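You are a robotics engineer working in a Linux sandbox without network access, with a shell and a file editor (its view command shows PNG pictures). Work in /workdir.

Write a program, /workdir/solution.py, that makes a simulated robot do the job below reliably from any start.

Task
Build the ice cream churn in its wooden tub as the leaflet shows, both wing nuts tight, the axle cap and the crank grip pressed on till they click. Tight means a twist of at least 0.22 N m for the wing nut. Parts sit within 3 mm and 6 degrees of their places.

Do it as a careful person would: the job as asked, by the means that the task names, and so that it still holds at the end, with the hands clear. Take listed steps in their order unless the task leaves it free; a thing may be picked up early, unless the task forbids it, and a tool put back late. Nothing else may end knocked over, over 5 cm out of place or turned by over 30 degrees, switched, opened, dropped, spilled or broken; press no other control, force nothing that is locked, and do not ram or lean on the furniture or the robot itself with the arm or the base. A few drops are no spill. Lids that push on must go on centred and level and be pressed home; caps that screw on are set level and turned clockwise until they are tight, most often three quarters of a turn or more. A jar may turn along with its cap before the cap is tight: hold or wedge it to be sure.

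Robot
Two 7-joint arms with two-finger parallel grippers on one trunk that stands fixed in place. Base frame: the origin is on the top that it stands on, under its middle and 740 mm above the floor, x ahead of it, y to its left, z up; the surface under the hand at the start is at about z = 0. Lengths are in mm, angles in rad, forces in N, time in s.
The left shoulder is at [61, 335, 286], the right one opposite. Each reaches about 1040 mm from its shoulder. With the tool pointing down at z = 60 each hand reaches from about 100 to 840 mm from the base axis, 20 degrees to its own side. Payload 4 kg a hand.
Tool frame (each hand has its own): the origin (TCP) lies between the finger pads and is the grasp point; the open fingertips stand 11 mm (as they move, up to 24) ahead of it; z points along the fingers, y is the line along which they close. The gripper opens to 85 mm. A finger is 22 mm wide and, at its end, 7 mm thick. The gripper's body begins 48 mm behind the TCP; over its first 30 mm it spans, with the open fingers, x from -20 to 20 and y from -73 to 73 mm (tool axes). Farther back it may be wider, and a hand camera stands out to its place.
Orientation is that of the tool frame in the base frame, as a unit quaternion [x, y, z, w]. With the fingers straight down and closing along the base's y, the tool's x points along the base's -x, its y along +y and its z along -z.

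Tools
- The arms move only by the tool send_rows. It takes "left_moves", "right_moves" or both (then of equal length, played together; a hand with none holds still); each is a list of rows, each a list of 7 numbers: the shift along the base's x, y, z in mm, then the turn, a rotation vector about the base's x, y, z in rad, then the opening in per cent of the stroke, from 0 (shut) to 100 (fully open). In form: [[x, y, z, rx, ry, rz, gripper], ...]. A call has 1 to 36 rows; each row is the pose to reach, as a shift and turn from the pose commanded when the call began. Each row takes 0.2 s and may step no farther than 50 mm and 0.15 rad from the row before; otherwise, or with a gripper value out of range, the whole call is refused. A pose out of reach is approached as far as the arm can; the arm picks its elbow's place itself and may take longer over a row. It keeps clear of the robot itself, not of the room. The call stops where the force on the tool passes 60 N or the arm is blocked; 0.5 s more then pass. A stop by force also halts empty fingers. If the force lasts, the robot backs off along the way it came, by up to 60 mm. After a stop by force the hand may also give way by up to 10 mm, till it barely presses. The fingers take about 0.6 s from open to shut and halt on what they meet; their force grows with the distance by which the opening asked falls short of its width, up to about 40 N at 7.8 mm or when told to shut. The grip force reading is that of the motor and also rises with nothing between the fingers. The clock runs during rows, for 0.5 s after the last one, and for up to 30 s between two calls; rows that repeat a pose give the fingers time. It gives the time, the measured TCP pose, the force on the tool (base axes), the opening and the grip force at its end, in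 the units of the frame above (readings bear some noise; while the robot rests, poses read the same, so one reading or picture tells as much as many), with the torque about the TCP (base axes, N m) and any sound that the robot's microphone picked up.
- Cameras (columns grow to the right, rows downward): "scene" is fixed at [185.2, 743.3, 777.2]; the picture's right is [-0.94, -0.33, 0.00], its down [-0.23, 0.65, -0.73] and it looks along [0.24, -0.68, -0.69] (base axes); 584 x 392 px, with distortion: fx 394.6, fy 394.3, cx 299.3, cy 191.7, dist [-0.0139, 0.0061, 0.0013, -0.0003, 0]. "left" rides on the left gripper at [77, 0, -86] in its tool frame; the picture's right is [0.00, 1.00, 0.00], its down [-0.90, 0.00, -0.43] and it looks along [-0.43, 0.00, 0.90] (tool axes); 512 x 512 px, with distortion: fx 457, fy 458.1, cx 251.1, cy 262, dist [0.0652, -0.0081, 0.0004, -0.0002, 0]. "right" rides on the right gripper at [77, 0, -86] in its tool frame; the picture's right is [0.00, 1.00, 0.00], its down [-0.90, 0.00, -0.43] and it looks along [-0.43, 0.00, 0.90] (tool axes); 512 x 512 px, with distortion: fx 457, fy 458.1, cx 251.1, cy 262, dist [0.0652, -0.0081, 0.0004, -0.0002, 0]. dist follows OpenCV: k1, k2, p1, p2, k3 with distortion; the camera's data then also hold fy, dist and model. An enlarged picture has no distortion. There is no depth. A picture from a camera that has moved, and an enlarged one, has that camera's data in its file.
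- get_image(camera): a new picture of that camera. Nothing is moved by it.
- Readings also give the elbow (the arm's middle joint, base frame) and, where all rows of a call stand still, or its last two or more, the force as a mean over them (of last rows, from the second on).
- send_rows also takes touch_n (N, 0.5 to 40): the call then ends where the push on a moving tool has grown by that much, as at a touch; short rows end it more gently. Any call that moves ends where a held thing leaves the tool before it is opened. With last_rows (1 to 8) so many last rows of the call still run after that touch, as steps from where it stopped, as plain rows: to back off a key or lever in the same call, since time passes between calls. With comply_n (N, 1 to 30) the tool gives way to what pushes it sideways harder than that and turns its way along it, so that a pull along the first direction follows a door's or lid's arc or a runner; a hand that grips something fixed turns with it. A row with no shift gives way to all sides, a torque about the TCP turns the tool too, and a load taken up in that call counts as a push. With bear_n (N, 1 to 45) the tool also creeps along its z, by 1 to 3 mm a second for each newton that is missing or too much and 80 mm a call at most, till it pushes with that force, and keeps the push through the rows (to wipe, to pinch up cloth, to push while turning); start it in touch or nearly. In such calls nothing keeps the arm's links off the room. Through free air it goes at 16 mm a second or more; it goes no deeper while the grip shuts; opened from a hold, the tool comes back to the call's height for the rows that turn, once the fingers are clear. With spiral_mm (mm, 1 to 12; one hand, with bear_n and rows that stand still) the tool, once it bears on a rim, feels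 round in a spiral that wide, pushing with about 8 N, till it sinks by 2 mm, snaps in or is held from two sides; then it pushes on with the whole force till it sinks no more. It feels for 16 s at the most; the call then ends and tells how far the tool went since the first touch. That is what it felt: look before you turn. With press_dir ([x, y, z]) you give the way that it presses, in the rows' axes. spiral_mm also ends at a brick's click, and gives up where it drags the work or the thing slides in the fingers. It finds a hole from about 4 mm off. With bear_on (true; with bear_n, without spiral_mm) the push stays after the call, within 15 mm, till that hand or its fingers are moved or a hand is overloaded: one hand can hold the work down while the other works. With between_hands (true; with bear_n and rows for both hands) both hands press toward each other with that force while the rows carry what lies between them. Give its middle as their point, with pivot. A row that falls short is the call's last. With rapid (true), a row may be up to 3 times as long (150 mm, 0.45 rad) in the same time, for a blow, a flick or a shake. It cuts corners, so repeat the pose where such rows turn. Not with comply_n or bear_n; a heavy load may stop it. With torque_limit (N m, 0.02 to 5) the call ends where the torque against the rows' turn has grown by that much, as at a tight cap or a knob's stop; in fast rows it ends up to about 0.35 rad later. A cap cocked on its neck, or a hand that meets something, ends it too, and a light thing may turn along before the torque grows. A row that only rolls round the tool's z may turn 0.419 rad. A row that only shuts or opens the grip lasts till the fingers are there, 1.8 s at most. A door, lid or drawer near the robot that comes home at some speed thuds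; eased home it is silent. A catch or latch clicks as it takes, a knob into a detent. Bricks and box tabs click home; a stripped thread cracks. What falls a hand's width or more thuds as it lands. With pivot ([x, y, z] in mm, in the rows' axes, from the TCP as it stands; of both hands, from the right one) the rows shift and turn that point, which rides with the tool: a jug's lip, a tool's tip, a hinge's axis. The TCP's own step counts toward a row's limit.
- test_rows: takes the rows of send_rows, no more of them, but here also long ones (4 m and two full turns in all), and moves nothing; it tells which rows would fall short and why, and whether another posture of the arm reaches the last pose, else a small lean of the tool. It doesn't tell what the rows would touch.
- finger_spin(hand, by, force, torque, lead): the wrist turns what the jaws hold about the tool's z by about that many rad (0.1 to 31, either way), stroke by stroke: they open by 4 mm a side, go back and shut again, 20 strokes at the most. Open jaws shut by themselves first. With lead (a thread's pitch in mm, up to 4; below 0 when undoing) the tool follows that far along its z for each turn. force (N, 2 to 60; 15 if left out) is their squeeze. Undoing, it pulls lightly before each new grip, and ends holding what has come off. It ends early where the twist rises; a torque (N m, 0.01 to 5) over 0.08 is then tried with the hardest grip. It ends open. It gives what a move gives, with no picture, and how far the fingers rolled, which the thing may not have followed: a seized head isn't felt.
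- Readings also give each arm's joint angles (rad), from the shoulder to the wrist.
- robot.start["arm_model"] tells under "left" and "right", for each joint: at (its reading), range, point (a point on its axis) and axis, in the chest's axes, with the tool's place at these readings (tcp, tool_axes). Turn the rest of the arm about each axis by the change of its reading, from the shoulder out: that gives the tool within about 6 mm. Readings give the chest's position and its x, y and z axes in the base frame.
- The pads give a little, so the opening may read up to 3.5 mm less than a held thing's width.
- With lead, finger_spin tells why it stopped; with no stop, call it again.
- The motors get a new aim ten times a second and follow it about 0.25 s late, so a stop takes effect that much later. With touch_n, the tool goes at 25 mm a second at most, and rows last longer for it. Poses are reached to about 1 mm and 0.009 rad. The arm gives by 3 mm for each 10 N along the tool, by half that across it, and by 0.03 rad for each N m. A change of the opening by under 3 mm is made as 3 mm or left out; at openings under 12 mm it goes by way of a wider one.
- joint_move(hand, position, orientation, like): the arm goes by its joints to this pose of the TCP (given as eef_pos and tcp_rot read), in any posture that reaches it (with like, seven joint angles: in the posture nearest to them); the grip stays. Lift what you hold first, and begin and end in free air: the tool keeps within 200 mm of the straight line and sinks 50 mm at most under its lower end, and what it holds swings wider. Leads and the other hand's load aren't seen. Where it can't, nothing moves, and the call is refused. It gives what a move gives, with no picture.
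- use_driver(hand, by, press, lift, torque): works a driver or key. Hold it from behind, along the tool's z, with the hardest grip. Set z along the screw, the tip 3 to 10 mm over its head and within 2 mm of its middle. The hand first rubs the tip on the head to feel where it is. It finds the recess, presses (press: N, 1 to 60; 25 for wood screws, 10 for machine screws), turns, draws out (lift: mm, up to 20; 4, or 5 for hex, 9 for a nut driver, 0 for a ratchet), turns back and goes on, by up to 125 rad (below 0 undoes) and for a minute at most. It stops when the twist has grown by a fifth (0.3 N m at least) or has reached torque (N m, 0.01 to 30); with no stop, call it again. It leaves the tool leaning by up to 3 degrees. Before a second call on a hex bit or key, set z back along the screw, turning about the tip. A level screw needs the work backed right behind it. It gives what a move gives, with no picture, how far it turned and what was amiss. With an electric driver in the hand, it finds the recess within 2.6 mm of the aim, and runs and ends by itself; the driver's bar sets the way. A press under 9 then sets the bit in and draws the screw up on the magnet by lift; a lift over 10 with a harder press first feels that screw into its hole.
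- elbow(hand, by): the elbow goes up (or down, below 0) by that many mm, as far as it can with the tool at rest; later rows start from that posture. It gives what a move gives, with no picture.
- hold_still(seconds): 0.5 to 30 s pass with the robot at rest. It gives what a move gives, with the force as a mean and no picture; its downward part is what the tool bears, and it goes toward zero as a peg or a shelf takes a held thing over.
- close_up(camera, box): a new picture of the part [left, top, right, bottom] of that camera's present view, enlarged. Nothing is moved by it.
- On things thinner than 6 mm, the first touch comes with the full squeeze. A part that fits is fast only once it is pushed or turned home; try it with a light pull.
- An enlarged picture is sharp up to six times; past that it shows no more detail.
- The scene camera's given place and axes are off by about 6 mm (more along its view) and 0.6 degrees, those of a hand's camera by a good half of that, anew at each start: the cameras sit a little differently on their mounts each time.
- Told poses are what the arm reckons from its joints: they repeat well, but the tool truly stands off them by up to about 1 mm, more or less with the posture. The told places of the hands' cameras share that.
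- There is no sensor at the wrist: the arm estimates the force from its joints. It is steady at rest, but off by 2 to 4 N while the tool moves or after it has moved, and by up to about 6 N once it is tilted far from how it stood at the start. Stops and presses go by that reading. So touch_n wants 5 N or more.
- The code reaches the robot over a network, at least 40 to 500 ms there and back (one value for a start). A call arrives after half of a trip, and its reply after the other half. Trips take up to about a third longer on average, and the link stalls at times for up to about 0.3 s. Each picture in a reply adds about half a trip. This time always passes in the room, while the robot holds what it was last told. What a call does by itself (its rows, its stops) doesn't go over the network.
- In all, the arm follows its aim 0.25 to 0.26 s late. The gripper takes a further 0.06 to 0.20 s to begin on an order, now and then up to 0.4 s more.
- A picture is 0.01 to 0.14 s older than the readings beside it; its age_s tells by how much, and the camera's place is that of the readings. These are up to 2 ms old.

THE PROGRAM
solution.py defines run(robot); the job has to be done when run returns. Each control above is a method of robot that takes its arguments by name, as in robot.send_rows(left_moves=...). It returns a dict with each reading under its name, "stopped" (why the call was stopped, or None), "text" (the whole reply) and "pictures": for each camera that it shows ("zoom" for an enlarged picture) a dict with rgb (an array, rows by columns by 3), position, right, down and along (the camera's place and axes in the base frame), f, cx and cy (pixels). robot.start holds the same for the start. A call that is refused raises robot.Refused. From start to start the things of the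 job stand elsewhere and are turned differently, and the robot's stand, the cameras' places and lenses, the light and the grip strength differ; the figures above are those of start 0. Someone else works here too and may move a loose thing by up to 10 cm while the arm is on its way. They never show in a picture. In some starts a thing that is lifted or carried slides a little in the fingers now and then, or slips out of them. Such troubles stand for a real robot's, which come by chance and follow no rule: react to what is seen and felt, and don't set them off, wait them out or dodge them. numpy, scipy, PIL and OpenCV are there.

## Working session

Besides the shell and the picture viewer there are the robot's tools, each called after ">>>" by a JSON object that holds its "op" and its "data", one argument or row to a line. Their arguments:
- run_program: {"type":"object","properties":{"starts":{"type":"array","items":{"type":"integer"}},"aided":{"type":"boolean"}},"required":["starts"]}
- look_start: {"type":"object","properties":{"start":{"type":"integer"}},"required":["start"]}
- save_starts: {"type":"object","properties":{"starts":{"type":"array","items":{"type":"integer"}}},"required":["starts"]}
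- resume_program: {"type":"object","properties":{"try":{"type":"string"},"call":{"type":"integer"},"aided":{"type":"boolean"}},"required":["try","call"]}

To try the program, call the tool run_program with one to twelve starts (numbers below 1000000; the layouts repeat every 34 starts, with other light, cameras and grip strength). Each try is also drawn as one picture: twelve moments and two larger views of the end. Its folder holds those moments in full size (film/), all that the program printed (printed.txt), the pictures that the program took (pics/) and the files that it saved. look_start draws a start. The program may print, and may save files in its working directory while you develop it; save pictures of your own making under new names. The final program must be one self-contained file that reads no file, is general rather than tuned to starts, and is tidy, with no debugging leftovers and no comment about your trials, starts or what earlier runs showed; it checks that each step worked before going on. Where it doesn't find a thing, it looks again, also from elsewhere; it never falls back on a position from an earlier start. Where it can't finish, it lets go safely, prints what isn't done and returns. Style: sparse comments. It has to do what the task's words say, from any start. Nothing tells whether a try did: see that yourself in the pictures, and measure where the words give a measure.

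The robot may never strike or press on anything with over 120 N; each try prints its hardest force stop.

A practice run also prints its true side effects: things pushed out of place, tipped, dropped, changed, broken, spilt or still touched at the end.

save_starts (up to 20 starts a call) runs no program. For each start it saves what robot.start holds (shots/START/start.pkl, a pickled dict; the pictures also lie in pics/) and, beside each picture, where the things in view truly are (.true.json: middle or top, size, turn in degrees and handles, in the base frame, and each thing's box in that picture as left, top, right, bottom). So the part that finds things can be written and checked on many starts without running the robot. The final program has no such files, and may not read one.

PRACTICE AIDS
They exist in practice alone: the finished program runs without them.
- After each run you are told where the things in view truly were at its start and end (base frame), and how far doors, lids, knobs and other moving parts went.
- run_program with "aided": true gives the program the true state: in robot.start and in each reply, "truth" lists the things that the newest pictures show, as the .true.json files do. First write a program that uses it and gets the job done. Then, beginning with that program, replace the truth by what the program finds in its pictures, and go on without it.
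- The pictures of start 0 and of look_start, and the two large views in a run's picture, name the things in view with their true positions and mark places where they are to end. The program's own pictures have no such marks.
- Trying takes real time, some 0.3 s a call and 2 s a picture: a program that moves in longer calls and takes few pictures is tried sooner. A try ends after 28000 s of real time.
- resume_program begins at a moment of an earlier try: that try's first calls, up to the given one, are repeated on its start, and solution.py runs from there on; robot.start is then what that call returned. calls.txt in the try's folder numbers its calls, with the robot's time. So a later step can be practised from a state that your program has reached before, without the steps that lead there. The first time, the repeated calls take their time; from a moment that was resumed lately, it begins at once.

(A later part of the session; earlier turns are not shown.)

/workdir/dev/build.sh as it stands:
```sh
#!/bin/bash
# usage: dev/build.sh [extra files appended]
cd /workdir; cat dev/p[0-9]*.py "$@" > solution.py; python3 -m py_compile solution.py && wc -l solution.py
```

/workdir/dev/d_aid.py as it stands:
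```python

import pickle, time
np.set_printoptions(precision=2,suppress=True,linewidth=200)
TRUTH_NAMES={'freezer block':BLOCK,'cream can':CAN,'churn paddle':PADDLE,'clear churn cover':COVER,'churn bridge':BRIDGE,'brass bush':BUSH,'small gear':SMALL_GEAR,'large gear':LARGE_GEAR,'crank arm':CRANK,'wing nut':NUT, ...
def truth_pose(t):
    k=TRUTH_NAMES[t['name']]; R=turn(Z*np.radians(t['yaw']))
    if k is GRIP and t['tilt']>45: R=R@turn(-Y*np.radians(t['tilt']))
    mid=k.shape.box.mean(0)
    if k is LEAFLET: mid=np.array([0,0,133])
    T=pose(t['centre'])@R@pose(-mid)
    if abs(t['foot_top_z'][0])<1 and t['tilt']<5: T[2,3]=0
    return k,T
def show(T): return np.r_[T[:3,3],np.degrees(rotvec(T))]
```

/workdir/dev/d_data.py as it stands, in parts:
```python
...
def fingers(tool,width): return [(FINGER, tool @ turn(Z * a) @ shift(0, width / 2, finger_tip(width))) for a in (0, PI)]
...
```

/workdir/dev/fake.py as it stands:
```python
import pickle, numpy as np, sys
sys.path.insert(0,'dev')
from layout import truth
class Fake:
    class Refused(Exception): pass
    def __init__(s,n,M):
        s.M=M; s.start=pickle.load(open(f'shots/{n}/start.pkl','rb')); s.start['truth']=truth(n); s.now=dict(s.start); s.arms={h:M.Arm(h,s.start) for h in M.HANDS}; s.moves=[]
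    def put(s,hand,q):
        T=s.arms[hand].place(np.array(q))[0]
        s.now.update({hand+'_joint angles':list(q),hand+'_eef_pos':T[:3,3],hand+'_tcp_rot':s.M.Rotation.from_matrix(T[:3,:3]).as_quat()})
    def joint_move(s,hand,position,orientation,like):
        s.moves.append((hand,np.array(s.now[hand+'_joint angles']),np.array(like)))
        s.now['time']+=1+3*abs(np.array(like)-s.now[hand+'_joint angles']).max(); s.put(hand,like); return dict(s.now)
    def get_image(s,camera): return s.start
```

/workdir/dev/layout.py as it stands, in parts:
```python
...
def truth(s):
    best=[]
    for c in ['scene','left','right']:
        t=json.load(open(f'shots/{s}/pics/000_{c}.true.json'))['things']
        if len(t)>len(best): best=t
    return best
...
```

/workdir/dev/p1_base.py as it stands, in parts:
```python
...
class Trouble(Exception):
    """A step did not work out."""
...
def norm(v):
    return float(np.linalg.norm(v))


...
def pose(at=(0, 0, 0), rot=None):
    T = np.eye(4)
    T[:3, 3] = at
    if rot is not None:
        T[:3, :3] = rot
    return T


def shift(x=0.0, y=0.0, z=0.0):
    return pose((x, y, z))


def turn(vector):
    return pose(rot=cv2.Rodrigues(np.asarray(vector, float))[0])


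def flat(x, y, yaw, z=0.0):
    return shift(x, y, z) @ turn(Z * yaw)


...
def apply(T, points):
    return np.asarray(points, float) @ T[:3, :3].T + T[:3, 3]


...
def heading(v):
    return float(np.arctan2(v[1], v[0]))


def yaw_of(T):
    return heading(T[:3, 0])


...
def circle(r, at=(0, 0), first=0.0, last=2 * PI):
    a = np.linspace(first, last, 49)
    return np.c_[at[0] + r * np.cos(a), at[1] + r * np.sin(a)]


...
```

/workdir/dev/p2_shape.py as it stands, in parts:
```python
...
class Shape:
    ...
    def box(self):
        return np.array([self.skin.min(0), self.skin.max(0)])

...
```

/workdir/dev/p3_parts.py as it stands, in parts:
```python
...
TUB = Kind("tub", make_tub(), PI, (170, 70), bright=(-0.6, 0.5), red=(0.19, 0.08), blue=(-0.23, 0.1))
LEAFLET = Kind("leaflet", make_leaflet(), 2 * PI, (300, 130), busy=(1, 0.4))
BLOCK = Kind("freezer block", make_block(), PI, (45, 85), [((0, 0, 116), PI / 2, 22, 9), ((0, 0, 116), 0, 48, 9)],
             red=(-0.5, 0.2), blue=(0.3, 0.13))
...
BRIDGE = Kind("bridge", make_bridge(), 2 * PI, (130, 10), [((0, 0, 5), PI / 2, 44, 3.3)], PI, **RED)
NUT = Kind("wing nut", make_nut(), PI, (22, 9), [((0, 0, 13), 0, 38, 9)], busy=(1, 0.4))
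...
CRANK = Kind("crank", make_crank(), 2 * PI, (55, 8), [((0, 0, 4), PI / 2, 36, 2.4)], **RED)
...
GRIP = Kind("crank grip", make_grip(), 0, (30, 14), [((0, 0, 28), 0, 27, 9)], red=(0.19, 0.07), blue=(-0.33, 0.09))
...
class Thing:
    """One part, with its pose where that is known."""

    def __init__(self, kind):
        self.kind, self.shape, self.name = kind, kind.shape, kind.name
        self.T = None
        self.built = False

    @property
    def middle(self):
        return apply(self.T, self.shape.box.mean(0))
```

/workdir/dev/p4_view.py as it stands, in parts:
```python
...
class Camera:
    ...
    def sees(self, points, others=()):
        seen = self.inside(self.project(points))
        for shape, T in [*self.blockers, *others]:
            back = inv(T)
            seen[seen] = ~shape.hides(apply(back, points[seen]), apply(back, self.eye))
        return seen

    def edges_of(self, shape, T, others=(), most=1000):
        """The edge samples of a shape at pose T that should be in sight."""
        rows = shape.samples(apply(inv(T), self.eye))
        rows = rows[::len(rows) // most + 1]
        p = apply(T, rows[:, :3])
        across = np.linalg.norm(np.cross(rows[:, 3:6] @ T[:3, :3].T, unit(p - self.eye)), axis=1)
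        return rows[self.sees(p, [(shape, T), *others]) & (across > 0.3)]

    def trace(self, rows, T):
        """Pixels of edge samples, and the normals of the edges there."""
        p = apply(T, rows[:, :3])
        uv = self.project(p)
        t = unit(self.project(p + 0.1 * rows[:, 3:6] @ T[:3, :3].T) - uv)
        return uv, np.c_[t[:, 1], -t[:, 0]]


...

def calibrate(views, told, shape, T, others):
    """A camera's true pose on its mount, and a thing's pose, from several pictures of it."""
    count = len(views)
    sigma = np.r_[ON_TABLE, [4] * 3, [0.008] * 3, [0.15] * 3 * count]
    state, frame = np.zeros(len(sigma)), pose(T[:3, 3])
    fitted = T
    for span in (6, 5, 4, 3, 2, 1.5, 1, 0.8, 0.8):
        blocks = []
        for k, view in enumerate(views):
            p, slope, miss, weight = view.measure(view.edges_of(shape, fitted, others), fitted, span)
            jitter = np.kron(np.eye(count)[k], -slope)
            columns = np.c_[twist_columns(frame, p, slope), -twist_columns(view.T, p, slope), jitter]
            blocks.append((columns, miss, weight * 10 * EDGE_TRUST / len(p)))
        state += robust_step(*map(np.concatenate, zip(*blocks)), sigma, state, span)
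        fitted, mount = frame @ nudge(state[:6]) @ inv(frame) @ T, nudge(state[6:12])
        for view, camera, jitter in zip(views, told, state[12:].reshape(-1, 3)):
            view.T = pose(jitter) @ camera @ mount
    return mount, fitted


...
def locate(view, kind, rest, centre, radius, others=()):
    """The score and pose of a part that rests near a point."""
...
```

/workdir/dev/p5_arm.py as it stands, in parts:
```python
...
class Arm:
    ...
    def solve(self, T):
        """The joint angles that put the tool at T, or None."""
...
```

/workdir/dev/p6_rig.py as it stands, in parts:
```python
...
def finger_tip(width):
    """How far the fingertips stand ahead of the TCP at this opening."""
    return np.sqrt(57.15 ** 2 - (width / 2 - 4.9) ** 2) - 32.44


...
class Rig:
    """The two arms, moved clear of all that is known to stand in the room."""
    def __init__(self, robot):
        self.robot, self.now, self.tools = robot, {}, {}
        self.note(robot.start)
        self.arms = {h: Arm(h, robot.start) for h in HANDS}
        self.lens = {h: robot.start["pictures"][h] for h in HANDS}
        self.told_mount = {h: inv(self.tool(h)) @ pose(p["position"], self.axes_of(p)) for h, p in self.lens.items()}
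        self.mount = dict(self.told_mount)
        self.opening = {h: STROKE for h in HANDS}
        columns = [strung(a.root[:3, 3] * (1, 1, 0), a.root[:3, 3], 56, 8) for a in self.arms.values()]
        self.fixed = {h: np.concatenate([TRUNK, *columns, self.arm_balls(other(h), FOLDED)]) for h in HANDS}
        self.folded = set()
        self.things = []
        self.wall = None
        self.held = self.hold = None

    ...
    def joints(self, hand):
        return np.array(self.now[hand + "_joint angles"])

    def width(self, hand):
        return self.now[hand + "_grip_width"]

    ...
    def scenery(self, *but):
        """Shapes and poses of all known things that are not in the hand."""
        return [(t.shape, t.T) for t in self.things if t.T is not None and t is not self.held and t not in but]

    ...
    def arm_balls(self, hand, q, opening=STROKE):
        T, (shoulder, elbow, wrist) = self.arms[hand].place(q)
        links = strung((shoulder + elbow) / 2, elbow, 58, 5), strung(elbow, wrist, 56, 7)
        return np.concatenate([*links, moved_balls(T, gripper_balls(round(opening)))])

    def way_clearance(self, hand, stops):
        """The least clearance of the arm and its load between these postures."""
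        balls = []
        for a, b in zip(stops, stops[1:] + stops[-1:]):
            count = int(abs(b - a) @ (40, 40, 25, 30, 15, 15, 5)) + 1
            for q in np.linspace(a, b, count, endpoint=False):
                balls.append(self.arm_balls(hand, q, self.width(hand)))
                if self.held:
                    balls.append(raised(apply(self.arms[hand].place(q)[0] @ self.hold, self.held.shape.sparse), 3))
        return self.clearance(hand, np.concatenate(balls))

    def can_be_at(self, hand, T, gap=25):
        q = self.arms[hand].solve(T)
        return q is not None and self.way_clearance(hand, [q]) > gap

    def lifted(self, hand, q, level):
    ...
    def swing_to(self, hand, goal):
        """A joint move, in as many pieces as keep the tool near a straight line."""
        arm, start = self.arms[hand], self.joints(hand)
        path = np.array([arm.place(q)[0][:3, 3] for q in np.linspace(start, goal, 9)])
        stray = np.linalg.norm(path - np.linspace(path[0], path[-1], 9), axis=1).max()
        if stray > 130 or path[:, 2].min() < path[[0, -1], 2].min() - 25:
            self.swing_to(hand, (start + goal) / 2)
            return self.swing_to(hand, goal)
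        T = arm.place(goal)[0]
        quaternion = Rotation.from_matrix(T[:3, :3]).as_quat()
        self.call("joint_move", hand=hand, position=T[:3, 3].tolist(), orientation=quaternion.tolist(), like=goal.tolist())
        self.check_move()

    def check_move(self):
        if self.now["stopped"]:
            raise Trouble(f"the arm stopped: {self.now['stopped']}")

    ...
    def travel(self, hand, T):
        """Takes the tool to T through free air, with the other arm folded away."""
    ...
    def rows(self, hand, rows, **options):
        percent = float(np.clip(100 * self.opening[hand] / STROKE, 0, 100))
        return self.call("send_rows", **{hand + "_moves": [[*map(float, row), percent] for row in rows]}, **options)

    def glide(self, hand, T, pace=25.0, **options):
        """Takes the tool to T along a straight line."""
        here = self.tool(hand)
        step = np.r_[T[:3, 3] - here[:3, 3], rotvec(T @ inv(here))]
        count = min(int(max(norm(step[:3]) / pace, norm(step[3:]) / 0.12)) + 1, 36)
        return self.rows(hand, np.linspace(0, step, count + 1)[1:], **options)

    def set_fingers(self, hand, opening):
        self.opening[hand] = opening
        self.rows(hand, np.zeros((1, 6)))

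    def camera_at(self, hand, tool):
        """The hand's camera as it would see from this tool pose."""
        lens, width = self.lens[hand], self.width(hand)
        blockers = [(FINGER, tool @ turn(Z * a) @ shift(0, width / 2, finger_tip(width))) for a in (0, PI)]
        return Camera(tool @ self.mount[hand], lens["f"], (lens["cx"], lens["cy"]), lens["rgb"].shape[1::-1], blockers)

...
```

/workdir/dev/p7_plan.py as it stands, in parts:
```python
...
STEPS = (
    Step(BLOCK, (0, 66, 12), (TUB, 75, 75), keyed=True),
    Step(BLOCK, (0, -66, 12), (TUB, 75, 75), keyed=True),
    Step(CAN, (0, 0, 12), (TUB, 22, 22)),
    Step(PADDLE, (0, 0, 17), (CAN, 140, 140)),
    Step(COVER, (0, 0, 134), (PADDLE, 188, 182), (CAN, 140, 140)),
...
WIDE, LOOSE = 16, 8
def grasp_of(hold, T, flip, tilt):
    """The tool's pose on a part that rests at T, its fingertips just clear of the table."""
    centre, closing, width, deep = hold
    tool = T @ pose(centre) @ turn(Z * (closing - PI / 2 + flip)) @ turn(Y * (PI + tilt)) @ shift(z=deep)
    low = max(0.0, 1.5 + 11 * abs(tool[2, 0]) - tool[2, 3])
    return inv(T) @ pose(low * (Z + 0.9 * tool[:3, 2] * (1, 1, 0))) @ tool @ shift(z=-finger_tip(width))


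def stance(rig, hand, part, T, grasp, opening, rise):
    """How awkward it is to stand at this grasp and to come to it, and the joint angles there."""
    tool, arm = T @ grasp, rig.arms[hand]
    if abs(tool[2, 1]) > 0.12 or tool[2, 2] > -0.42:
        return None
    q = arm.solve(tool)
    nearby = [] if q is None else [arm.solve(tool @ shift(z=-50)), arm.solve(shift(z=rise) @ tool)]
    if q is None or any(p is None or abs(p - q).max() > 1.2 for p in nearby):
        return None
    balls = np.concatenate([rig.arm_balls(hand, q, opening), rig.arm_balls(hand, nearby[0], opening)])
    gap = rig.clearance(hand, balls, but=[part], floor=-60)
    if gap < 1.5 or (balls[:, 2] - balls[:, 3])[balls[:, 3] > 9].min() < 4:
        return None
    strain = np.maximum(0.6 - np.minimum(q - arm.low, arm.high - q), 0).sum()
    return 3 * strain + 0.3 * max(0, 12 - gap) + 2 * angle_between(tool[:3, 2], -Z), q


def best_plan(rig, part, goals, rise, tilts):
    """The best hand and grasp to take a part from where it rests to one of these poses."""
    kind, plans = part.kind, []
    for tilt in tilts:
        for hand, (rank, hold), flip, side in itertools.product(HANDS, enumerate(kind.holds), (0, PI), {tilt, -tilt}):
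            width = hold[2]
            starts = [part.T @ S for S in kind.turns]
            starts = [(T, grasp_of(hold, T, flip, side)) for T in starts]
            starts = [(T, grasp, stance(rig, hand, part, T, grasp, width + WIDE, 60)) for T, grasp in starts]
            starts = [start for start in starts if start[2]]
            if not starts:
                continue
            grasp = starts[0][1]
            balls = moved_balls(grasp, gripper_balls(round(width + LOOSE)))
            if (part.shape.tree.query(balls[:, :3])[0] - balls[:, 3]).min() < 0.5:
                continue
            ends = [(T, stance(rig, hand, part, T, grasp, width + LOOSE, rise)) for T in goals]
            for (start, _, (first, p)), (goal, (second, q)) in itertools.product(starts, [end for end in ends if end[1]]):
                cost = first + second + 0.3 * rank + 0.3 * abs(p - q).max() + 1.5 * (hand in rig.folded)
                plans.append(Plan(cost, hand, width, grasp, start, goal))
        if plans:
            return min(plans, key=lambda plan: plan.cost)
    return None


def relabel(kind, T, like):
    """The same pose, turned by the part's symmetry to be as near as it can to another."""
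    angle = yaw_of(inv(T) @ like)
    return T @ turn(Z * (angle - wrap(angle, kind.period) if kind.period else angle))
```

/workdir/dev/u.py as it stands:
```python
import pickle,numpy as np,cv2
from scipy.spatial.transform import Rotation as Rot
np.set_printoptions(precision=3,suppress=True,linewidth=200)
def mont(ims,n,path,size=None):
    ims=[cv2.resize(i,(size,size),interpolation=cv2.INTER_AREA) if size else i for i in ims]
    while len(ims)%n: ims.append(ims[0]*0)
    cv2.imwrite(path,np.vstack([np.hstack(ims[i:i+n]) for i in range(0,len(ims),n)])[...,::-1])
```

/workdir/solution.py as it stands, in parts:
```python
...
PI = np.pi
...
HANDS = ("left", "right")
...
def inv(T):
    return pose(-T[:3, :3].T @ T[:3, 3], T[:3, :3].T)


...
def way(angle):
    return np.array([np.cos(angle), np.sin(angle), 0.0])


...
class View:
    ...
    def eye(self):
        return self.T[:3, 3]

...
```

```bash
cd /workdir; cat > dev/t2.py <<'E'
exec(open('dev/d_data.py').read())
from fake import Fake
import types,time
M=types.SimpleNamespace(**globals())
for s in range(int(sys.argv[1]),34,2):
    rob=Fake(s,M); rig=Rig(rob)
    for t in truth(s):
        k,T=truth_pose(t); th=Thing(k); th.T=T; rig.things.append(th)
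    tub=[t for t in rig.things if t.kind is TUB][0]
    rig.wall=tub.T@shift(0,500,0)
    out=[]; t0=time.time()
    for st in STEPS:
        part=([t for t in rig.things if t.kind is st.kind and not t.built]+[None])[0]
        seat=tub.T@st.seat
        g=''; k=st.kind
        tmp=part or Thing(k)
        for h in HANDS:
            if any(stance(rig,h,tmp,seat@S,grasp_of(hold,np.eye(4),f,0),hold[2]+LOOSE,st.entry+25) for hold in k.holds for S in k.turns for f in (0,PI)): g+=h[0].upper()
        p=''
        if part:
          for h in HANDS:
            for tilt in (0,0.06,0.15,0.3,0.5,0.7,0.9,1.05):
                if any(stance(rig,h,part,part.T@S,grasp_of(hold,part.T@S,f,side),hold[2]+WIDE,60) for hold in k.holds for S in k.turns for f in (0,PI) for side in {tilt,-tilt}):
                    p+=h[0]+(f'{np.degrees(tilt):.0f}' if tilt else ''); break
        else: p='?'
        out.append((p or '!!')+'>'+(g or '!!'))
        if part is None: rig.things.append(tmp)
        tmp.T=seat; tmp.built=True
    print(f'{s:2d}',' '.join(f'{o:8s}' for o in out),flush=True)
E
(python3 dev/t2.py 0 > /tmp/a0 & python3 dev/t2.py 1 > /tmp/a1; wait); echo "   B        B        can      pad      cov      bri      nut      nut      bus      sg       lg       cra      cap      grip"; sort -n /tmp/a0 /tmp/a1
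```

```text
   B        B        can      pad      cov      bri      nut      nut      bus      sg       lg       cra      cap      grip
 0 lr>LR    lr>LR    lr9>LR   l9r>LR   lr29>LR  lr>LR    lr>LR    lr>LR    l3r>LR   l3r>LR   lr17>LR  r>LR     lr29>LR  !!>LR   
 1 lr>LR    l29r>LR  lr>LR    lr>LR    ?>LR     l9r>LR   lr>LR    l40>LR   ?>LR     lr29>LR  lr29>LR  lr>LR    l9r9>LR  l29>LR  
 2 l9r>LR   lr17>LR  lr>LR    lr>LR    l29r>LR  l17r>LR  lr>LR    r>LR     lr>LR    l3r9>LR  l9r40>LR lr>LR    lr29>LR  !!>LR   
 3 lr29>LR  lr9>LR   lr>LR    l3r17>LR lr>LR    l17r>LR  lr>LR    l17r>LR  l9r>LR   lr17>LR  l3r3>LR  lr>LR    lr17>LR  ?>LR    
 4 lr29>LR  lr>LR    lr>LR    lr3>LR   lr40>LR  lr>LR    lr3>LR   lr>LR    l17r17>LR l>LR     lr>LR    lr>LR    l17r17>LR l29r40>LR
 5 l52r3>LR l9r>LR   l29r17>LR lr>LR    l40r52>LR lr17>LR  l40r>LR  lr9>!!   l17r>LR  l9r29>LR lr>LR    l17r>LR  lr>LR    r40>LR  
 6 l9r>LR   l29r>LR  lr>LR    lr>LR    lr17>LR  l40r>LR  l17r>R   ?>LR     lr>LR    l>LR     r>LR     r>LR     l52r>LR  !!>R    
 7 lr3>LR   lr>LR    lr>LR    l3r>LR   lr29>LR  l29r>LR  lr>LR    lr29>LR  lr29>LR  l29r3>LR lr3>LR   l3r40>LR lr3>LR   !!>LR   
 8 l40r>LR  !!>LR    lr>LR    lr>LR    l29r17>LR lr29>LR  lr>LR    lr>!!    l9r52>LR l40r3>LR l3r3>LR  lr>LR    lr>LR    l52r40>LR
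 9 lr>LR    lr>LR    lr>LR    lr>LR    lr17>LR  l40r>LR  lr9>LR   l29r>LR  lr>LR    l29r>LR  lr>LR    lr>LR    lr>LR    !!>LR   
10 l29r3>LR lr40>LR  ?>LR     lr17>LR  lr29>LR  l29r>LR  lr>LR    l9>LR    ?>LR     lr>LR    lr>LR    lr17>LR  l3r>LR   l60r52>LR
11 lr>LR    lr3>LR   lr>LR    lr>LR    l3r17>LR lr>LR    l40r17>LR l17r17>LR l40r17>LR l40r17>LR l3r>LR   lr>LR    ?>LR     ?>LR    
12 l29r3>LR lr>LR    l9r>LR   lr>LR    lr29>LR  lr9>LR   lr>LR    l17>LR   lr>LR    lr29>LR  l9r40>LR lr>LR    lr>LR    l60>LR  
13 lr>LR    l9r>LR   lr>LR    l3r17>LR ?>LR     l40r>LR  lr>R     l40r>LR  lr>LR    ?>LR     r>LR     r>LR     l29r>LR  r29>R   
14 lr>LR    lr>LR    lr>LR    lr3>LR   lr3>LR   l17r>LR  l>LR     lr>LR    l17r>LR  l17r>LR  lr>LR    lr>LR    lr>LR    l40r52>LR
15 lr>LR    lr>LR    lr>LR    lr>LR    lr40>LR  lr>LR    ?>LR     ?>LR     lr>LR    lr29>LR  l>LR     lr>LR    l3r3>LR  r40>LR  
16 lr>LR    lr>LR    lr>LR    l17r>LR  lr>LR    r>LR     lr>R     l17>LR   lr>LR    lr3>LR   r29>LR   l29r>LR  l>LR     r52>R   
17 lr>LR    lr>R     l29r>LR  lr17>R   lr>LR    !!>LR    l3r3>!!  r>LR     lr>LR    l3r>LR   r52>R    !!>R     l17r>R   !!>!!   
18 lr>LR    lr9>LR   lr>LR    l29r17>LR lr>LR    l40>LR   r29>!!   r>LR     lr>LR    l40r17>LR r40>LR   l>LR     lr17>LR  l29r40>!!
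19 lr>LR    lr>LR    lr>LR    l29r>LR  lr>LR    l17r52>LR lr>!!    r29>LR   lr>LR    lr>LR    l17r40>LR lr>LR    lr29>LR  r29>!!  
20 l29r>LR  l9r>LR   l40r17>LR lr>LR    l52>LR   lr>LR    lr29>LR  lr>!!    l29r17>LR l17r52>LR lr>LR    lr>LR    l3r>LR   r40>LR  
21 lr>LR    lr>LR    lr>LR    l3r>LR   lr>LR    l17r>LR  lr>LR    l>LR     lr9>LR   lr17>LR  r29>LR   lr40>LR  lr>LR    r52>LR  
22 lr17>LR  lr3>LR   lr>LR    lr3>LR   lr17>LR  r>LR     l3r3>LR  l29r>LR  lr>LR    lr>LR    l9r>LR   r>LR     l17r40>LR l29>LR  
23 lr29>LR  lr9>LR   lr>LR    lr>LR    lr9>LR   lr>LR    lr>LR    l9r9>LR  l3r3>LR  lr9>LR   l29r>LR  lr17>LR  l9r40>LR l29>LR  
24 l9r>LR   lr>LR    lr>LR    l17r>LR  lr>LR    lr29>LR  lr>!!    !!>LR    lr9>LR   lr>LR    r9>LR    r29>LR   l3r3>LR  !!>!!   
25 lr>LR    lr>LR    lr>LR    l40r>LR  l29r>LR  l17r>LR  l>LR     l17r>LR  l9r9>LR  lr3>LR   r>LR     r>LR     l40r>LR  l52r52>R
26 lr>LR    lr>LR    lr>LR    l9r17>LR l9r>LR   l52r>LR  lr40>R   r>LR     lr17>LR  l3r40>LR l29r>LR  lr>LR    l60r>LR  l29r29>R
27 lr17>LR  l>LR     lr>LR    lr>LR    lr40>LR  r>LR     lr9>LR   lr3>LR   lr>LR    l29r>LR  lr>LR    l9r>LR   lr>LR    r60>LR  
28 lr>LR    l9r>LR   lr>LR    lr>LR    l17r>LR  l29r>LR  lr>R     r>LR     lr29>LR  lr>LR    r>LR     r>LR     l60r>LR  r29>R   
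29 lr>LR    lr>LR    lr>LR    lr>LR    lr>LR    r>LR     lr40>LR  lr17>LR  lr3>LR   lr>LR    l29r29>LR lr>LR    lr17>LR  r40>LR  
30 lr3>LR   lr>LR    lr29>LR  lr9>LR   lr40>LR  lr>LR    lr>LR    lr>LR    lr>LR    l40r3>LR lr>LR    lr>LR    l17r>LR  l52>LR  
31 lr40>LR  l29r>LR  lr9>LR   l9r>LR   lr>LR    lr>LR    lr>LR    l17r40>LR l29r>LR  l29r17>LR lr9>LR   l9r17>LR lr>LR    !!>LR   
32 lr>LR    l3r3>LR  lr>LR    r>LR     l29r>LR  r>LR     l3r3>R   l9>LR    lr17>LR  lr17>LR  l40r>LR  lr>LR    r>LR     r40>R   
33 l3r17>LR l29r29>LR l17r>LR  lr9>LR   r40>LR   lr17>LR  r40>LR   lr>!!    l3r>LR   lr29>LR  lr>LR    lr>LR    lr>LR    l52r40>LR
```

```bash
cd /workdir; cat > dev/t3.py <<'E'
exec(open('dev/d_data.py').read())
from fake import Fake
import types,time
M=types.SimpleNamespace(**globals())
for s in range(34):
    rob=Fake(s,M); rig=Rig(rob)
    for t in truth(s):
        k,T=truth_pose(t); th=Thing(k); th.T=T; rig.things.append(th)
    tub=[t for t in rig.things if t.kind is TUB][0]
    d=[min(norm((apply(tub.T,(x,0,0))-rig.arms[h].root[:3,3])[:2]) for h in HANDS) for x in (112,-112)]
    def top(x):
        zs=[z for z in range(100,400,2) if any(rig.arms[h].solve(tub.T@shift(x,0,z)@turn(Z*a)@turn(Y*PI)) is not None for h in HANDS for a in (0,PI))]
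        return max(zs) if zs else 0
    if max(d)>640: print(s,show(tub.T).round(),np.round(d),top(112),top(-112))
    for ss,kk in ((8,BLOCK),(17,BRIDGE),(17,CRANK),(24,NUT),(17,GRIP),(24,GRIP),(0,GRIP)):
        if ss==s:
            for t in rig.things:
                if t.kind is kk: print('   ',s,kk.name,show(t.T).round(),[ (round(norm((t.T[:3,3]-a.root[:3,3])[:2])),round(np.degrees(heading(t.T[:3,3]-a.root[:3,3])))) for a in rig.arms.values()], t.T[:3,2].round(2))
a=rig.arms['left']; print(a.upper,a.fore,a.reach,finger_tip(38))
E
python3 dev/t3.py
```

```text
    0 crank grip [ 276. -321.   10.  -24.  -81.  -27.] [(686, -72), (216, 2)] [-0.83  0.54  0.1 ]
5 [ 550.    5.    0.   -0.   -0. -180.] [498. 684.] 398 240
8 [ 550.    5.    0.   -0.   -0. -180.] [499. 684.] 398 240
    8 freezer block [ 735. -161.    0.    0.    0.   90.] [(835, -36), (696, 14)] [0. 0. 1.]
    8 freezer block [ 947. -267.    0.    0.    0.   39.] [(1069, -34), (889, 4)] [0. 0. 1.]
17 [600. -55.   0.   0.   0.   0.] [708. 509.] 168 398
    17 bridge [916.  66.   0.   0.   0.  28.] [(895, -17), (943, 25)] [0. 0. 1.]
    17 crank [871. -48.   0.   0.   0. -88.] [(894, -25), (859, 19)] [0. 0. 1.]
    17 crank grip [ 735. -357.   10.  -82.  -52.  -92.] [(963, -45), (676, -2)] [0.44 0.89 0.1 ]
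18 [550.  -5.   0.   0.   0.   0.] [684. 498.] 240 398
19 [550.  -5.   0.   0.   0.   0.] [684. 499.] 240 398
20 [ 550.    5.    0.   -0.   -0. -180.] [499. 684.] 398 240
24 [550.  -5.   0.   0.   0.   0.] [684. 499.] 240 398
    24 wing nut [ 325. -121.    0.   -0.   -0. -171.] [(523, -60), (338, 38)] [0. 0. 1.]
    24 wing nut [ 846.  177.    0.   -0.   -0. -173.] [(801, -11), (935, 33)] [0. 0. 1.]
    24 crank grip [ 698. -144.   10.  118.   -5.  131.] [(795, -37), (665, 16)] [ 0.99 -0.09  0.1 ]
33 [ 550.    5.    0.   -0.   -0. -180.] [499. 684.] 398 240
420.82734214438545 314.36798251766413 309.5004593118997 22.94332330223603
```

```bash
cd /workdir; python3 - <<'E'
s=open('dev/p7_plan.py').read()
s=s.replace("arm.solve(tool @ shift(z=-50)), arm.solve(shift(z=rise) @ tool)]","arm.solve(tool @ shift(z=-back)), arm.solve(shift(z=rise) @ tool)]")
s=s.replace("def stance(rig, hand, part, T, grasp, opening, rise):","def stance(rig, hand, part, T, grasp, opening, back, rise):")
s=s.replace("width + WIDE, 60))","width + WIDE, 45, 40))").replace("width + LOOSE, rise))","width + LOOSE, 24, rise))")
open('dev/p7_plan.py','w').write(s)
s=open('dev/p6_rig.py').read()
s=s.replace('''    def can_be_at(self, hand, T, gap=25):
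        q = self.arms[hand].solve(T)
        return q is not None and self.way_clearance(hand, [q]) > gap
''','''    def can_pass(self, hand, tools, gap):
        """Whether the arm can go straight from one of these poses to the next."""
        stops = [self.arms[hand].solve(T) for T in tools]
        if any(q is None for q in stops) or any(abs(a - b).max() > 1.5 for a, b in zip(stops, stops[1:])):
            return False
        return self.way_clearance(hand, stops) > gap
''')
s=s.replace("balls.append(self.arm_balls(hand, q, self.width(hand)))","balls.append(self.arm_balls(hand, q, self.width(hand)))")
open('dev/p6_rig.py','w').write(s)
E
cat > dev/p8_job.py <<'E'


# ---------------------------------------------------------------- the job

class Job:
    def __init__(self, robot):
        self.rig = Rig(robot)
        self.tub, self.leaflet = Thing(TUB), Thing(LEAFLET)
        self.rig.things = [self.tub, self.leaflet] + [Thing(step.kind) for step in STEPS]
        self.calibrated = set()

    def built(self, kind):
        return next(t for t in self.rig.things if t.kind is kind and t.seat is not None)

    def move_tub(self, T):
        change = T @ inv(self.tub.T)
        for thing in self.rig.things:
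            if thing.seat is not None:
                thing.T = change @ thing.T

    def calibrate(self, hand):
        """Finds how the camera sits on its hand, from pictures of the tub."""
        rig, views = self.rig, []
        if hand in self.calibrated:
            return
        centre = apply(self.tub.T, (0, 0, 80))
        outward = turn(Z * heading(centre - rig.arms[hand].root[:3, 3]))
        for roll in sorted((-1.8, 0, 1.8), key=lambda roll: roll * rig.joints(hand)[6]):
            poses = (pose(centre) @ outward @ turn(Y * (PI - lean)) @ turn(Z * (PI + roll)) @ shift(40, 0, -270)
                     for lean in (0, 0.15, 0.3, 0.5, 0.7, -0.2))
            T = next((T for T in poses if rig.can_pass(hand, [T], 20)), None)
            if T is not None:
                rig.travel(hand, T)
                views.append(rig.view(hand))
        if len(views) < 2:
            raise Trouble("the tub can't be looked at")
        mount, T = calibrate(views, [view.T for view in views], TUB.shape, self.tub.T, rig.scenery(self.tub))
        rig.mount[hand] = rig.mount[hand] @ mount
        self.move_tub(T)
        self.calibrated.add(hand)

    def pick(self, part, plan):
        """Takes a part up, and measures how it sits in the fingers."""
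        rig, hand, kind = self.rig, plan.hand, part.kind
        self.calibrate(hand)
        part.T = plan.start
        tool = part.T @ plan.grasp
        ahead = max(35, 12 + finger_tip(plan.width) - apply(inv(plan.grasp), part.shape.sparse)[:, 2].min())
        looks = (tool @ shift(-x, 0, -z) for z in (110, 85, 60) for x in (45, 20, 0))
        rig.travel(hand, next((T for T in looks if rig.can_pass(hand, [T], 8)), tool @ shift(z=-45)))
        others = rig.scenery(part)
        first = rig.view(hand, widened(part, 12))
        score, T = locate(first, kind, flat(0, 0, -yaw_of(part.T)) @ part.T, part.middle, 12, others)
        part.T = relabel(kind, T, part.T)
        rig.opening[hand] = plan.width + WIDE
        rig.glide(hand, part.T @ plan.grasp @ shift(z=-min(ahead, 45)))
        second = rig.view(hand, widened(part, 8))
        part.T = refine([first, second], part.shape, part.T, (5, 5, 1, 0, 0, 0.1), 2.0, others)
        rig.glide(hand, part.T @ plan.grasp, pace=6, touch_n=12)
        rig.check_move()
        hold = inv(rig.tool(hand)) @ part.T
        rig.set_fingers(hand, 0)
        hold[1, 3] = inv(plan.grasp)[1, 3]
        rig.held, rig.hold = part, hold
        rig.glide(hand, shift(z=35) @ rig.tool(hand), pace=10)
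        rig.check_move()
        self.check_hold(hand)

    def check_hold(self, hand):
        rig, part = self.rig, self.rig.held
        view = rig.view(hand, apply(rig.tool(hand) @ rig.hold, part.shape.sparse))
        tool = rig.tool(hand)
        frame = tool @ shift(z=finger_tip(rig.width(hand)) - 4)
        T = refine([view], part.shape, tool @ rig.hold, (0.3, 0.3, 1.0, 0.01, 0.02, 0.03), 2.5, frame=frame)
        rig.hold = inv(tool) @ T

    def seat_of(self, step, host):
        """Where a part belongs, going by one of the things that it rests on."""
        place = (host.T @ inv(host.seat) @ step.seat)[:3, 3]
        yaw = yaw_of((host if step.keyed else self.tub).T)
        return flat(*place[:2], yaw, step.seat[2, 3])

    def aim(self, hand, step, spin):
        """Brings the held part near its seat and measures where the mouths are."""
        rig, part = self.rig, self.rig.held
        kind, height, _ = step.mouths[0]
        host = self.built(kind)
        seat = self.seat_of(step, host)
        mouth = np.r_[seat[:2, 3], height]
        points = apply(host.T, host.shape.edges[:, :3])
        points = points[np.linalg.norm(points - mouth, axis=1) < max(14, 1.3 * part.shape.box[1, 0])]
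        points = points[np.linspace(0, len(points) - 1, 40).astype(int)]
        best = -np.inf, None, None
        for rise, x, y in itertools.product((12, 30, 55, 85, 120, 150), (55, 30, 0, -40), (0, 45, -45)):
            over = shift(z=step.entry + rise) @ seat @ spin @ inv(rig.hold)
            look = over @ shift(-x, y)
            merit = -0.002 * (rise + abs(x - 55) + abs(y))
            if merit + 1 > best[0]:
                merit += rig.camera_at(hand, look).sees(points, [(part.shape, look @ rig.hold), *rig.scenery(host)]).mean()
                if merit > best[0] and rig.can_pass(hand, [look, over], 6):
                    best = merit, look, rise
        if best[1] is None:
            raise Trouble("there is no room over the seat")
        rig.travel(hand, best[1])
        others = [(part.shape, rig.tool(hand) @ rig.hold), *rig.scenery(host)]
        view = rig.view(hand, np.r_[points - 8, points + 8])
        T = refine([view], host.shape, host.T, (3, 3, 0, 0, 0, 0.1 if step.keyed and host is not self.tub else 0), 3.0, others, pose(mouth))
        if host is self.tub:
            self.move_tub(T)
        else:
            host.T = T
        rig.glide(hand, shift(z=step.entry + best[2]) @ self.seat_of(step, host) @ spin @ inv(rig.hold))

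    def lower(self, hand, T, pace):
        """Lowers the held part to T, feeling for the way in if it meets a rim. Tells how much is missing."""
        rig = self.rig
        rig.glide(hand, T @ inv(rig.hold), pace=pace, touch_n=8)
        return (rig.tool(hand) @ rig.hold)[2, 3] - T[2, 3]

    def insert(self, hand, step, spin):
        rig, part = self.rig, self.rig.held
        self.aim(hand, step, spin)
        self.check_hold(hand)
        for kind, _, enters in step.mouths:
            seat = self.seat_of(step, self.built(kind)) @ spin
            rise = enters - step.seat[2, 3]
            self.lower(hand, shift(z=rise + 3) @ seat, 5)
            if self.lower(hand, shift(z=max(rise - 12, -2)) @ seat, 2) > 3:
                rig.rows(hand, np.zeros((2, 6)), bear_n=10, spiral_mm=3)
        self.lower(hand, shift(z=-2) @ seat, 4)

    def release(self, hand, width):
        rig, part = self.rig, self.rig.held
        part.T = rig.tool(hand) @ rig.hold
        rig.held = None
        rig.set_fingers(hand, width + LOOSE)
        rig.glide(hand, rig.tool(hand) @ shift(z=-24), pace=10)

    def do(self, step):
        rig = self.rig
        part = next(t for t in rig.things if t.kind is step.kind and t.seat is None)
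        seat = self.tub.T @ step.seat
        plan = best_plan(rig, part, [seat @ S for S in step.kind.turns], step.entry + 12, (0, 0.06, 0.15))
        self.pick(part, plan)
        spin = inv(seat) @ plan.goal
        self.insert(plan.hand, step, spin)
        self.release(plan.hand, plan.width)
        part.seat = step.seat
        part.T = relabel(part.kind, flat(*part.T[:2, 3], yaw_of(part.T), step.seat[2, 3]), self.tub.T)


def widened(thing, margin):
    points = apply(thing.T, thing.shape.sparse)
    return np.concatenate([points + margin * way(a) for a in np.arange(4) * PI / 2])
E
python3 - <<'E'
s=open('/workdir/dev/p3_parts.py').read()
s=s.replace('''        self.T = None
        self.built = False
''','''        self.T = self.seat = None
''').replace('"""One part, with its pose where that is known."""','"""One part: its pose where that is known, and its seat in the tub once it is built in."""')
open('/workdir/dev/p3_parts.py','w').write(s)
E
cat > dev/d_log.py <<'E'

# ---- dev logging
import inspect, traceback
LOG=dict(n=0)
def overlay(v,items,im=None,up=1):
    im=v.rgb.copy() if im is None else im
    for sh,T,col in items:
        rows=v.edges_of(sh,T); uv,n=v.trace(rows,T)
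        for p in uv: cv2.circle(im,tuple(np.round(p*16).astype(int)),12,col,-1,cv2.LINE_AA,4)
    return im
def caller():
    return [f.function for f in inspect.stack()[2:] if f.function not in('call','rows','glide','lower','set_fingers','_call')][0]
_refine=refine
def refine(views,shape,T,sigma,reach=3.0,others=(),frame=None):
    F=_refine(views,shape,T,sigma,reach,others,frame)
    who=inspect.stack()[1].function
    if who not in ('search','locate','<listcomp>','<genexpr>'):
        fr=pose(T[:3,3]) if frame is None else frame
        d=inv(fr)@F@inv(T)@fr; LOG['n']+=1
        v=views[-1]; name=[k.name for k in TRUTH_NAMES.values() if k.shape is shape][0].replace(' ','')
        print(f'   [{LOG["n"]}] {who} {name} d={show(d)} sc={v.score(shape,T,others):.2f}>{v.score(shape,F,others):.2f} at {show(F)}')
        cv2.imwrite(f'dbg{LOG["n"]:03d}_{who}_{name}.jpg',overlay(v,[(shape,F,(0,255,0))])[...,::-1])
        pickle.dump(dict(views=[dict(rgb=v.rgb,f=v.f,centre=v.centre,T=v.T,fingers=[b[1] for b in v.blockers]) for v in views],T=T,F=F,name=name,frame=frame,others=[([k.name for k in TRUTH_NAMES.values() if k.shape is s][0],P) for s,P in others]),open(f'dbg{LOG["n"]:03d}.pkl','wb'))
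    return F
_call=Rig.call
def call(self,name,**a):
    r=_call(self,name,**a); LOG['calls']=LOG.get('calls',0)+1
    h=a.get('hand') or ('left' if 'left_moves' in a else 'right')
    if name!='joint_move' or r['stopped']:
        opts={k:v for k,v in a.items() if not k.endswith('moves') and k!='hand'}
        last=np.round(a[h+'_moves'][-1],2).tolist() if h+'_moves' in a else ''
        extra={k:v for k,v in r.items() if not k.startswith(('left_','right_','chest')) and k not in('text','time','pictures','truth','stopped')}
        part=f' part={(self.tool(h)@self.hold)[:3,3]}' if self.held else f' tcp={self.tool(h)[:3,3]}'
        print(f'{r["time"]:.0f} {caller()} {h[0]} {last} {opts or ""}{part} F={r[h+"_wrist_force"]} w={r[h+"_grip_width"]}/{r[h+"_grip_force"]} {r["stopped"] or ""} {extra or ""}')
        if name!='send_rows' or 'spiral_mm' in a or 'bear_n' in a: print('     TEXT',[l for l in r['text'].split('\n') if not l.startswith(('left_','right_','chest','time','truth'))][:6], r[h+'_ft_torque'])
    return r
Rig.call=call
_calibrate=calibrate
def calibrate(*a):
    m,T=_calibrate(*a); print('   calibrate',len(a[0]),show(m),show(T)); return m,T
def aided(job,robot):
    for t in robot.start['truth']:
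        k,T=truth_pose(t)
        th=[x for x in job.rig.things if x.kind is k and x.T is None][0]; th.T=T
    job.tub.seat=np.eye(4); job.rig.wall=job.tub.T@shift(0,500,0)
E
cat > dev/e1.py <<'E'
def run(robot):
    job=Job(robot); aided(job,robot)
    try:
        for step in STEPS[:6]:
            print('==',step.kind.name); job.do(step)
    except Exception: print(traceback.format_exc())
E
dev/build.sh dev/d_aid.py dev/d_log.py dev/e1.py
```

```text
1274 solution.py
```

>>> {"op": "run_program", "data": {
  "starts": [0],
  "aided": true
}}

```text
start 0: the program ran to its end; ended at 281 s after 137 calls; force stops 0; side effects: none; picture: runs/011_start0/film.png
truly, at the start (base frame, mm): freezer block middle [344.0, 179.0, 66.0], turned -44.0 degrees; freezer block middle [521.0, 70.0, 66.0], turned 139.0 degrees; cream can middle [574.0, 232.0, 64.0], turned 108.0 degrees; churn paddle middle [353.0, -324.0, 86.0], turned 41.0 degrees; clear churn cover middle [497.0, 381.0, 11.0], turned -126.0 degrees; churn bridge middle [397.0, -189.0, 26.0], turned -164.0 degrees; brass bush middle [310.0, 238.0, 9.0], turned 68.0 degrees; small gear middle [160.0, 89.0, 5.0], turned -150.0 degrees; large gear middle [124.0, -125.0, 11.0], turned 83.0 degrees; crank arm middle [670.0, -255.0, 15.0], turned -89.0 degrees; wing nut middle [412.0, 230.0, 9.0], turned -136.0 degrees; wing nut middle [551.0, -16.0, 9.0], turned 139.0 degrees; axle cap middle [165.0, -213.0, 8.0], turned -150.0 degrees; wooden crank grip middle [259.0, -310.0, 12.0], turned -33.0 degrees; churn tub middle [345.0, 0.0, 90.0], turned -90.0 degrees; leaflet middle [749.0, 36.0, 133.0], turned -90.0 degrees
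truly, at the end (base frame, mm): freezer block middle [412.0, 0.0, 78.0], turned -90.0 degrees; freezer block middle [280.0, 0.0, 78.0], turned 90.0 degrees; cream can middle [345.0, 0.0, 76.0], turned 104.0 degrees; churn paddle middle [345.0, -1.0, 102.0], turned 90.0 degrees; clear churn cover middle [346.0, -1.0, 145.0], turned -135.0 degrees; churn bridge middle [345.0, 0.0, 186.0], turned -90.0 degrees; brass bush middle [310.0, 238.0, 9.0], turned 68.0 degrees; small gear middle [160.0, 89.0, 5.0], turned -150.0 degrees; large gear middle [124.0, -125.0, 11.0], turned 83.0 degrees; crank arm middle [670.0, -255.0, 15.0], turned -89.0 degrees; wing nut middle [412.0, 230.0, 9.0], turned -136.0 degrees; wing nut middle [551.0, -16.0, 9.0], turned 139.0 degrees; axle cap middle [165.0, -213.0, 8.0], turned -150.0 degrees; wooden crank grip middle [255.0, -316.0, 12.0], turned -111.0 degrees; churn tub middle [345.0, 0.0, 90.0], turned -90.0 degrees; leaflet middle [749.0, 36.0, 133.0], turned -90.0 degrees
1 189.8] F=[-0.5, 1.0, -0.1] w=35.6/0.1  {"left joints allow a turn about the tool's z of": [4.189, -4.014]}
== bridge
256 pick l [-42.5, -12.78, -64.61, -0.0, -0.0, -0.01, 70.42]  tcp=[ 398.  -189.7   71.1] F=[1.3, 1.0, -2.8] w=59.6/0.2  {"left joints allow a turn about the tool's z of": [1.571, -5.411]}
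   [21] pick bridge d=[ 0.1  -0.05 -0.27  0.   -0.    0.02] sc=0.87>0.86 at [ 397.49 -189.83   -0.27    0.      0.   -164.26]
260 pick l [-0.51, -0.13, -47.58, -0.0, -0.0, 0.0, 70.42] {'touch_n': 12} tcp=[ 397.  -189.7   21.7] F=[0.6, -0.7, -1.3] w=59.6/0.0  {"left joints allow a turn about the tool's z of": [1.745, -5.585]}
262 pick l [0.0, 0.0, 0.0, 0.0, 0.0, 0.0, 0.0]  tcp=[ 397.2 -189.9   23.2] F=[-0.3, 0.4, 0.8] w=34.0/39.5  {"left joints allow a turn about the tool's z of": [1.745, -5.585]}
263 pick l [0.0, 0.0, 35.0, 0.0, 0.0, 0.0, 0.0]  part=[ 397.92 -189.18   34.63] F=[1.2, -0.8, -5.0] w=34.0/39.8  {"left joints allow a turn about the tool's z of": [1.571, -5.411]}
   [22] check_hold bridge d=[ 0.02 -0.15  1.44 -0.06 -0.53 -0.04] sc=0.47>0.85 at [ 397.97 -189.32   33.19    0.77    0.17 -164.21]
   [23] aim tub d=[ 0.16  0.63  0.    0.   -0.    0.  ] sc=0.68>0.69 at [345.08   0.06   0.     0.    -0.   -90.13]
272 aim l [0.81, -54.27, -0.09, 0.0, 0.0, 0.0, 0.0]  part=[345.48  -0.22 241.69] F=[0.6, 0.5, -4.5] w=34.0/39.7  {"left joints allow a turn about the tool's z of": [3.316, -4.712]}
   [24] check_hold bridge d=[ 0.03 -0.04  0.34 -0.01  0.19  0.05] sc=0.81>0.82 at [345.55  -0.36 241.35  -0.15  -0.29 -90.3 ]
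275 insert l [-0.44, 0.3, -50.35, 0.0, 0.0, 0.0, 0.0] {'touch_n': 8} part=[345.42   0.43 191.85] F=[1.1, 0.2, -2.9] w=34.0/39.7  {"left joints allow a turn about the tool's z of": [3.491, -4.887]}
277 insert l [-0.34, -0.4, -15.85, 0.0, 0.0, -0.0, 0.0] {'touch_n': 8} part=[344.86   0.33 175.85] F=[-0.1, -1.3, -2.7] w=34.0/39.5  {"left joints allow a turn about the tool's z of": [3.491, -4.887]}
279 insert l [0.16, -0.1, -17.85, -0.01, -0.0, 0.01, 0.0] {'touch_n': 8} part=[345.12  -0.1  159.55] F=[1.6, -1.6, 0.3] w=34.0/39.7  {"left joints allow a turn about the tool's z of": [3.491, -4.887]}
280 release l [0.0, 0.0, 0.0, 0.0, 0.0, 0.0, 61.03]  tcp=[344.5  -0.2 181.9] F=[1.1, -0.9, 0.2] w=51.6/0.1  {"left joints allow a turn about the tool's z of": [3.491, -4.887]}
281 release l [-0.07, 0.27, 24.0, 0.0, 0.0, 0.0, 61.03]  tcp=[344.9  -0.3 206.4] F=[0.5, 0.4, -1.1] w=51.6/0.1  {"left joints allow a turn about the tool's z of": [3.491, -4.887]}
```

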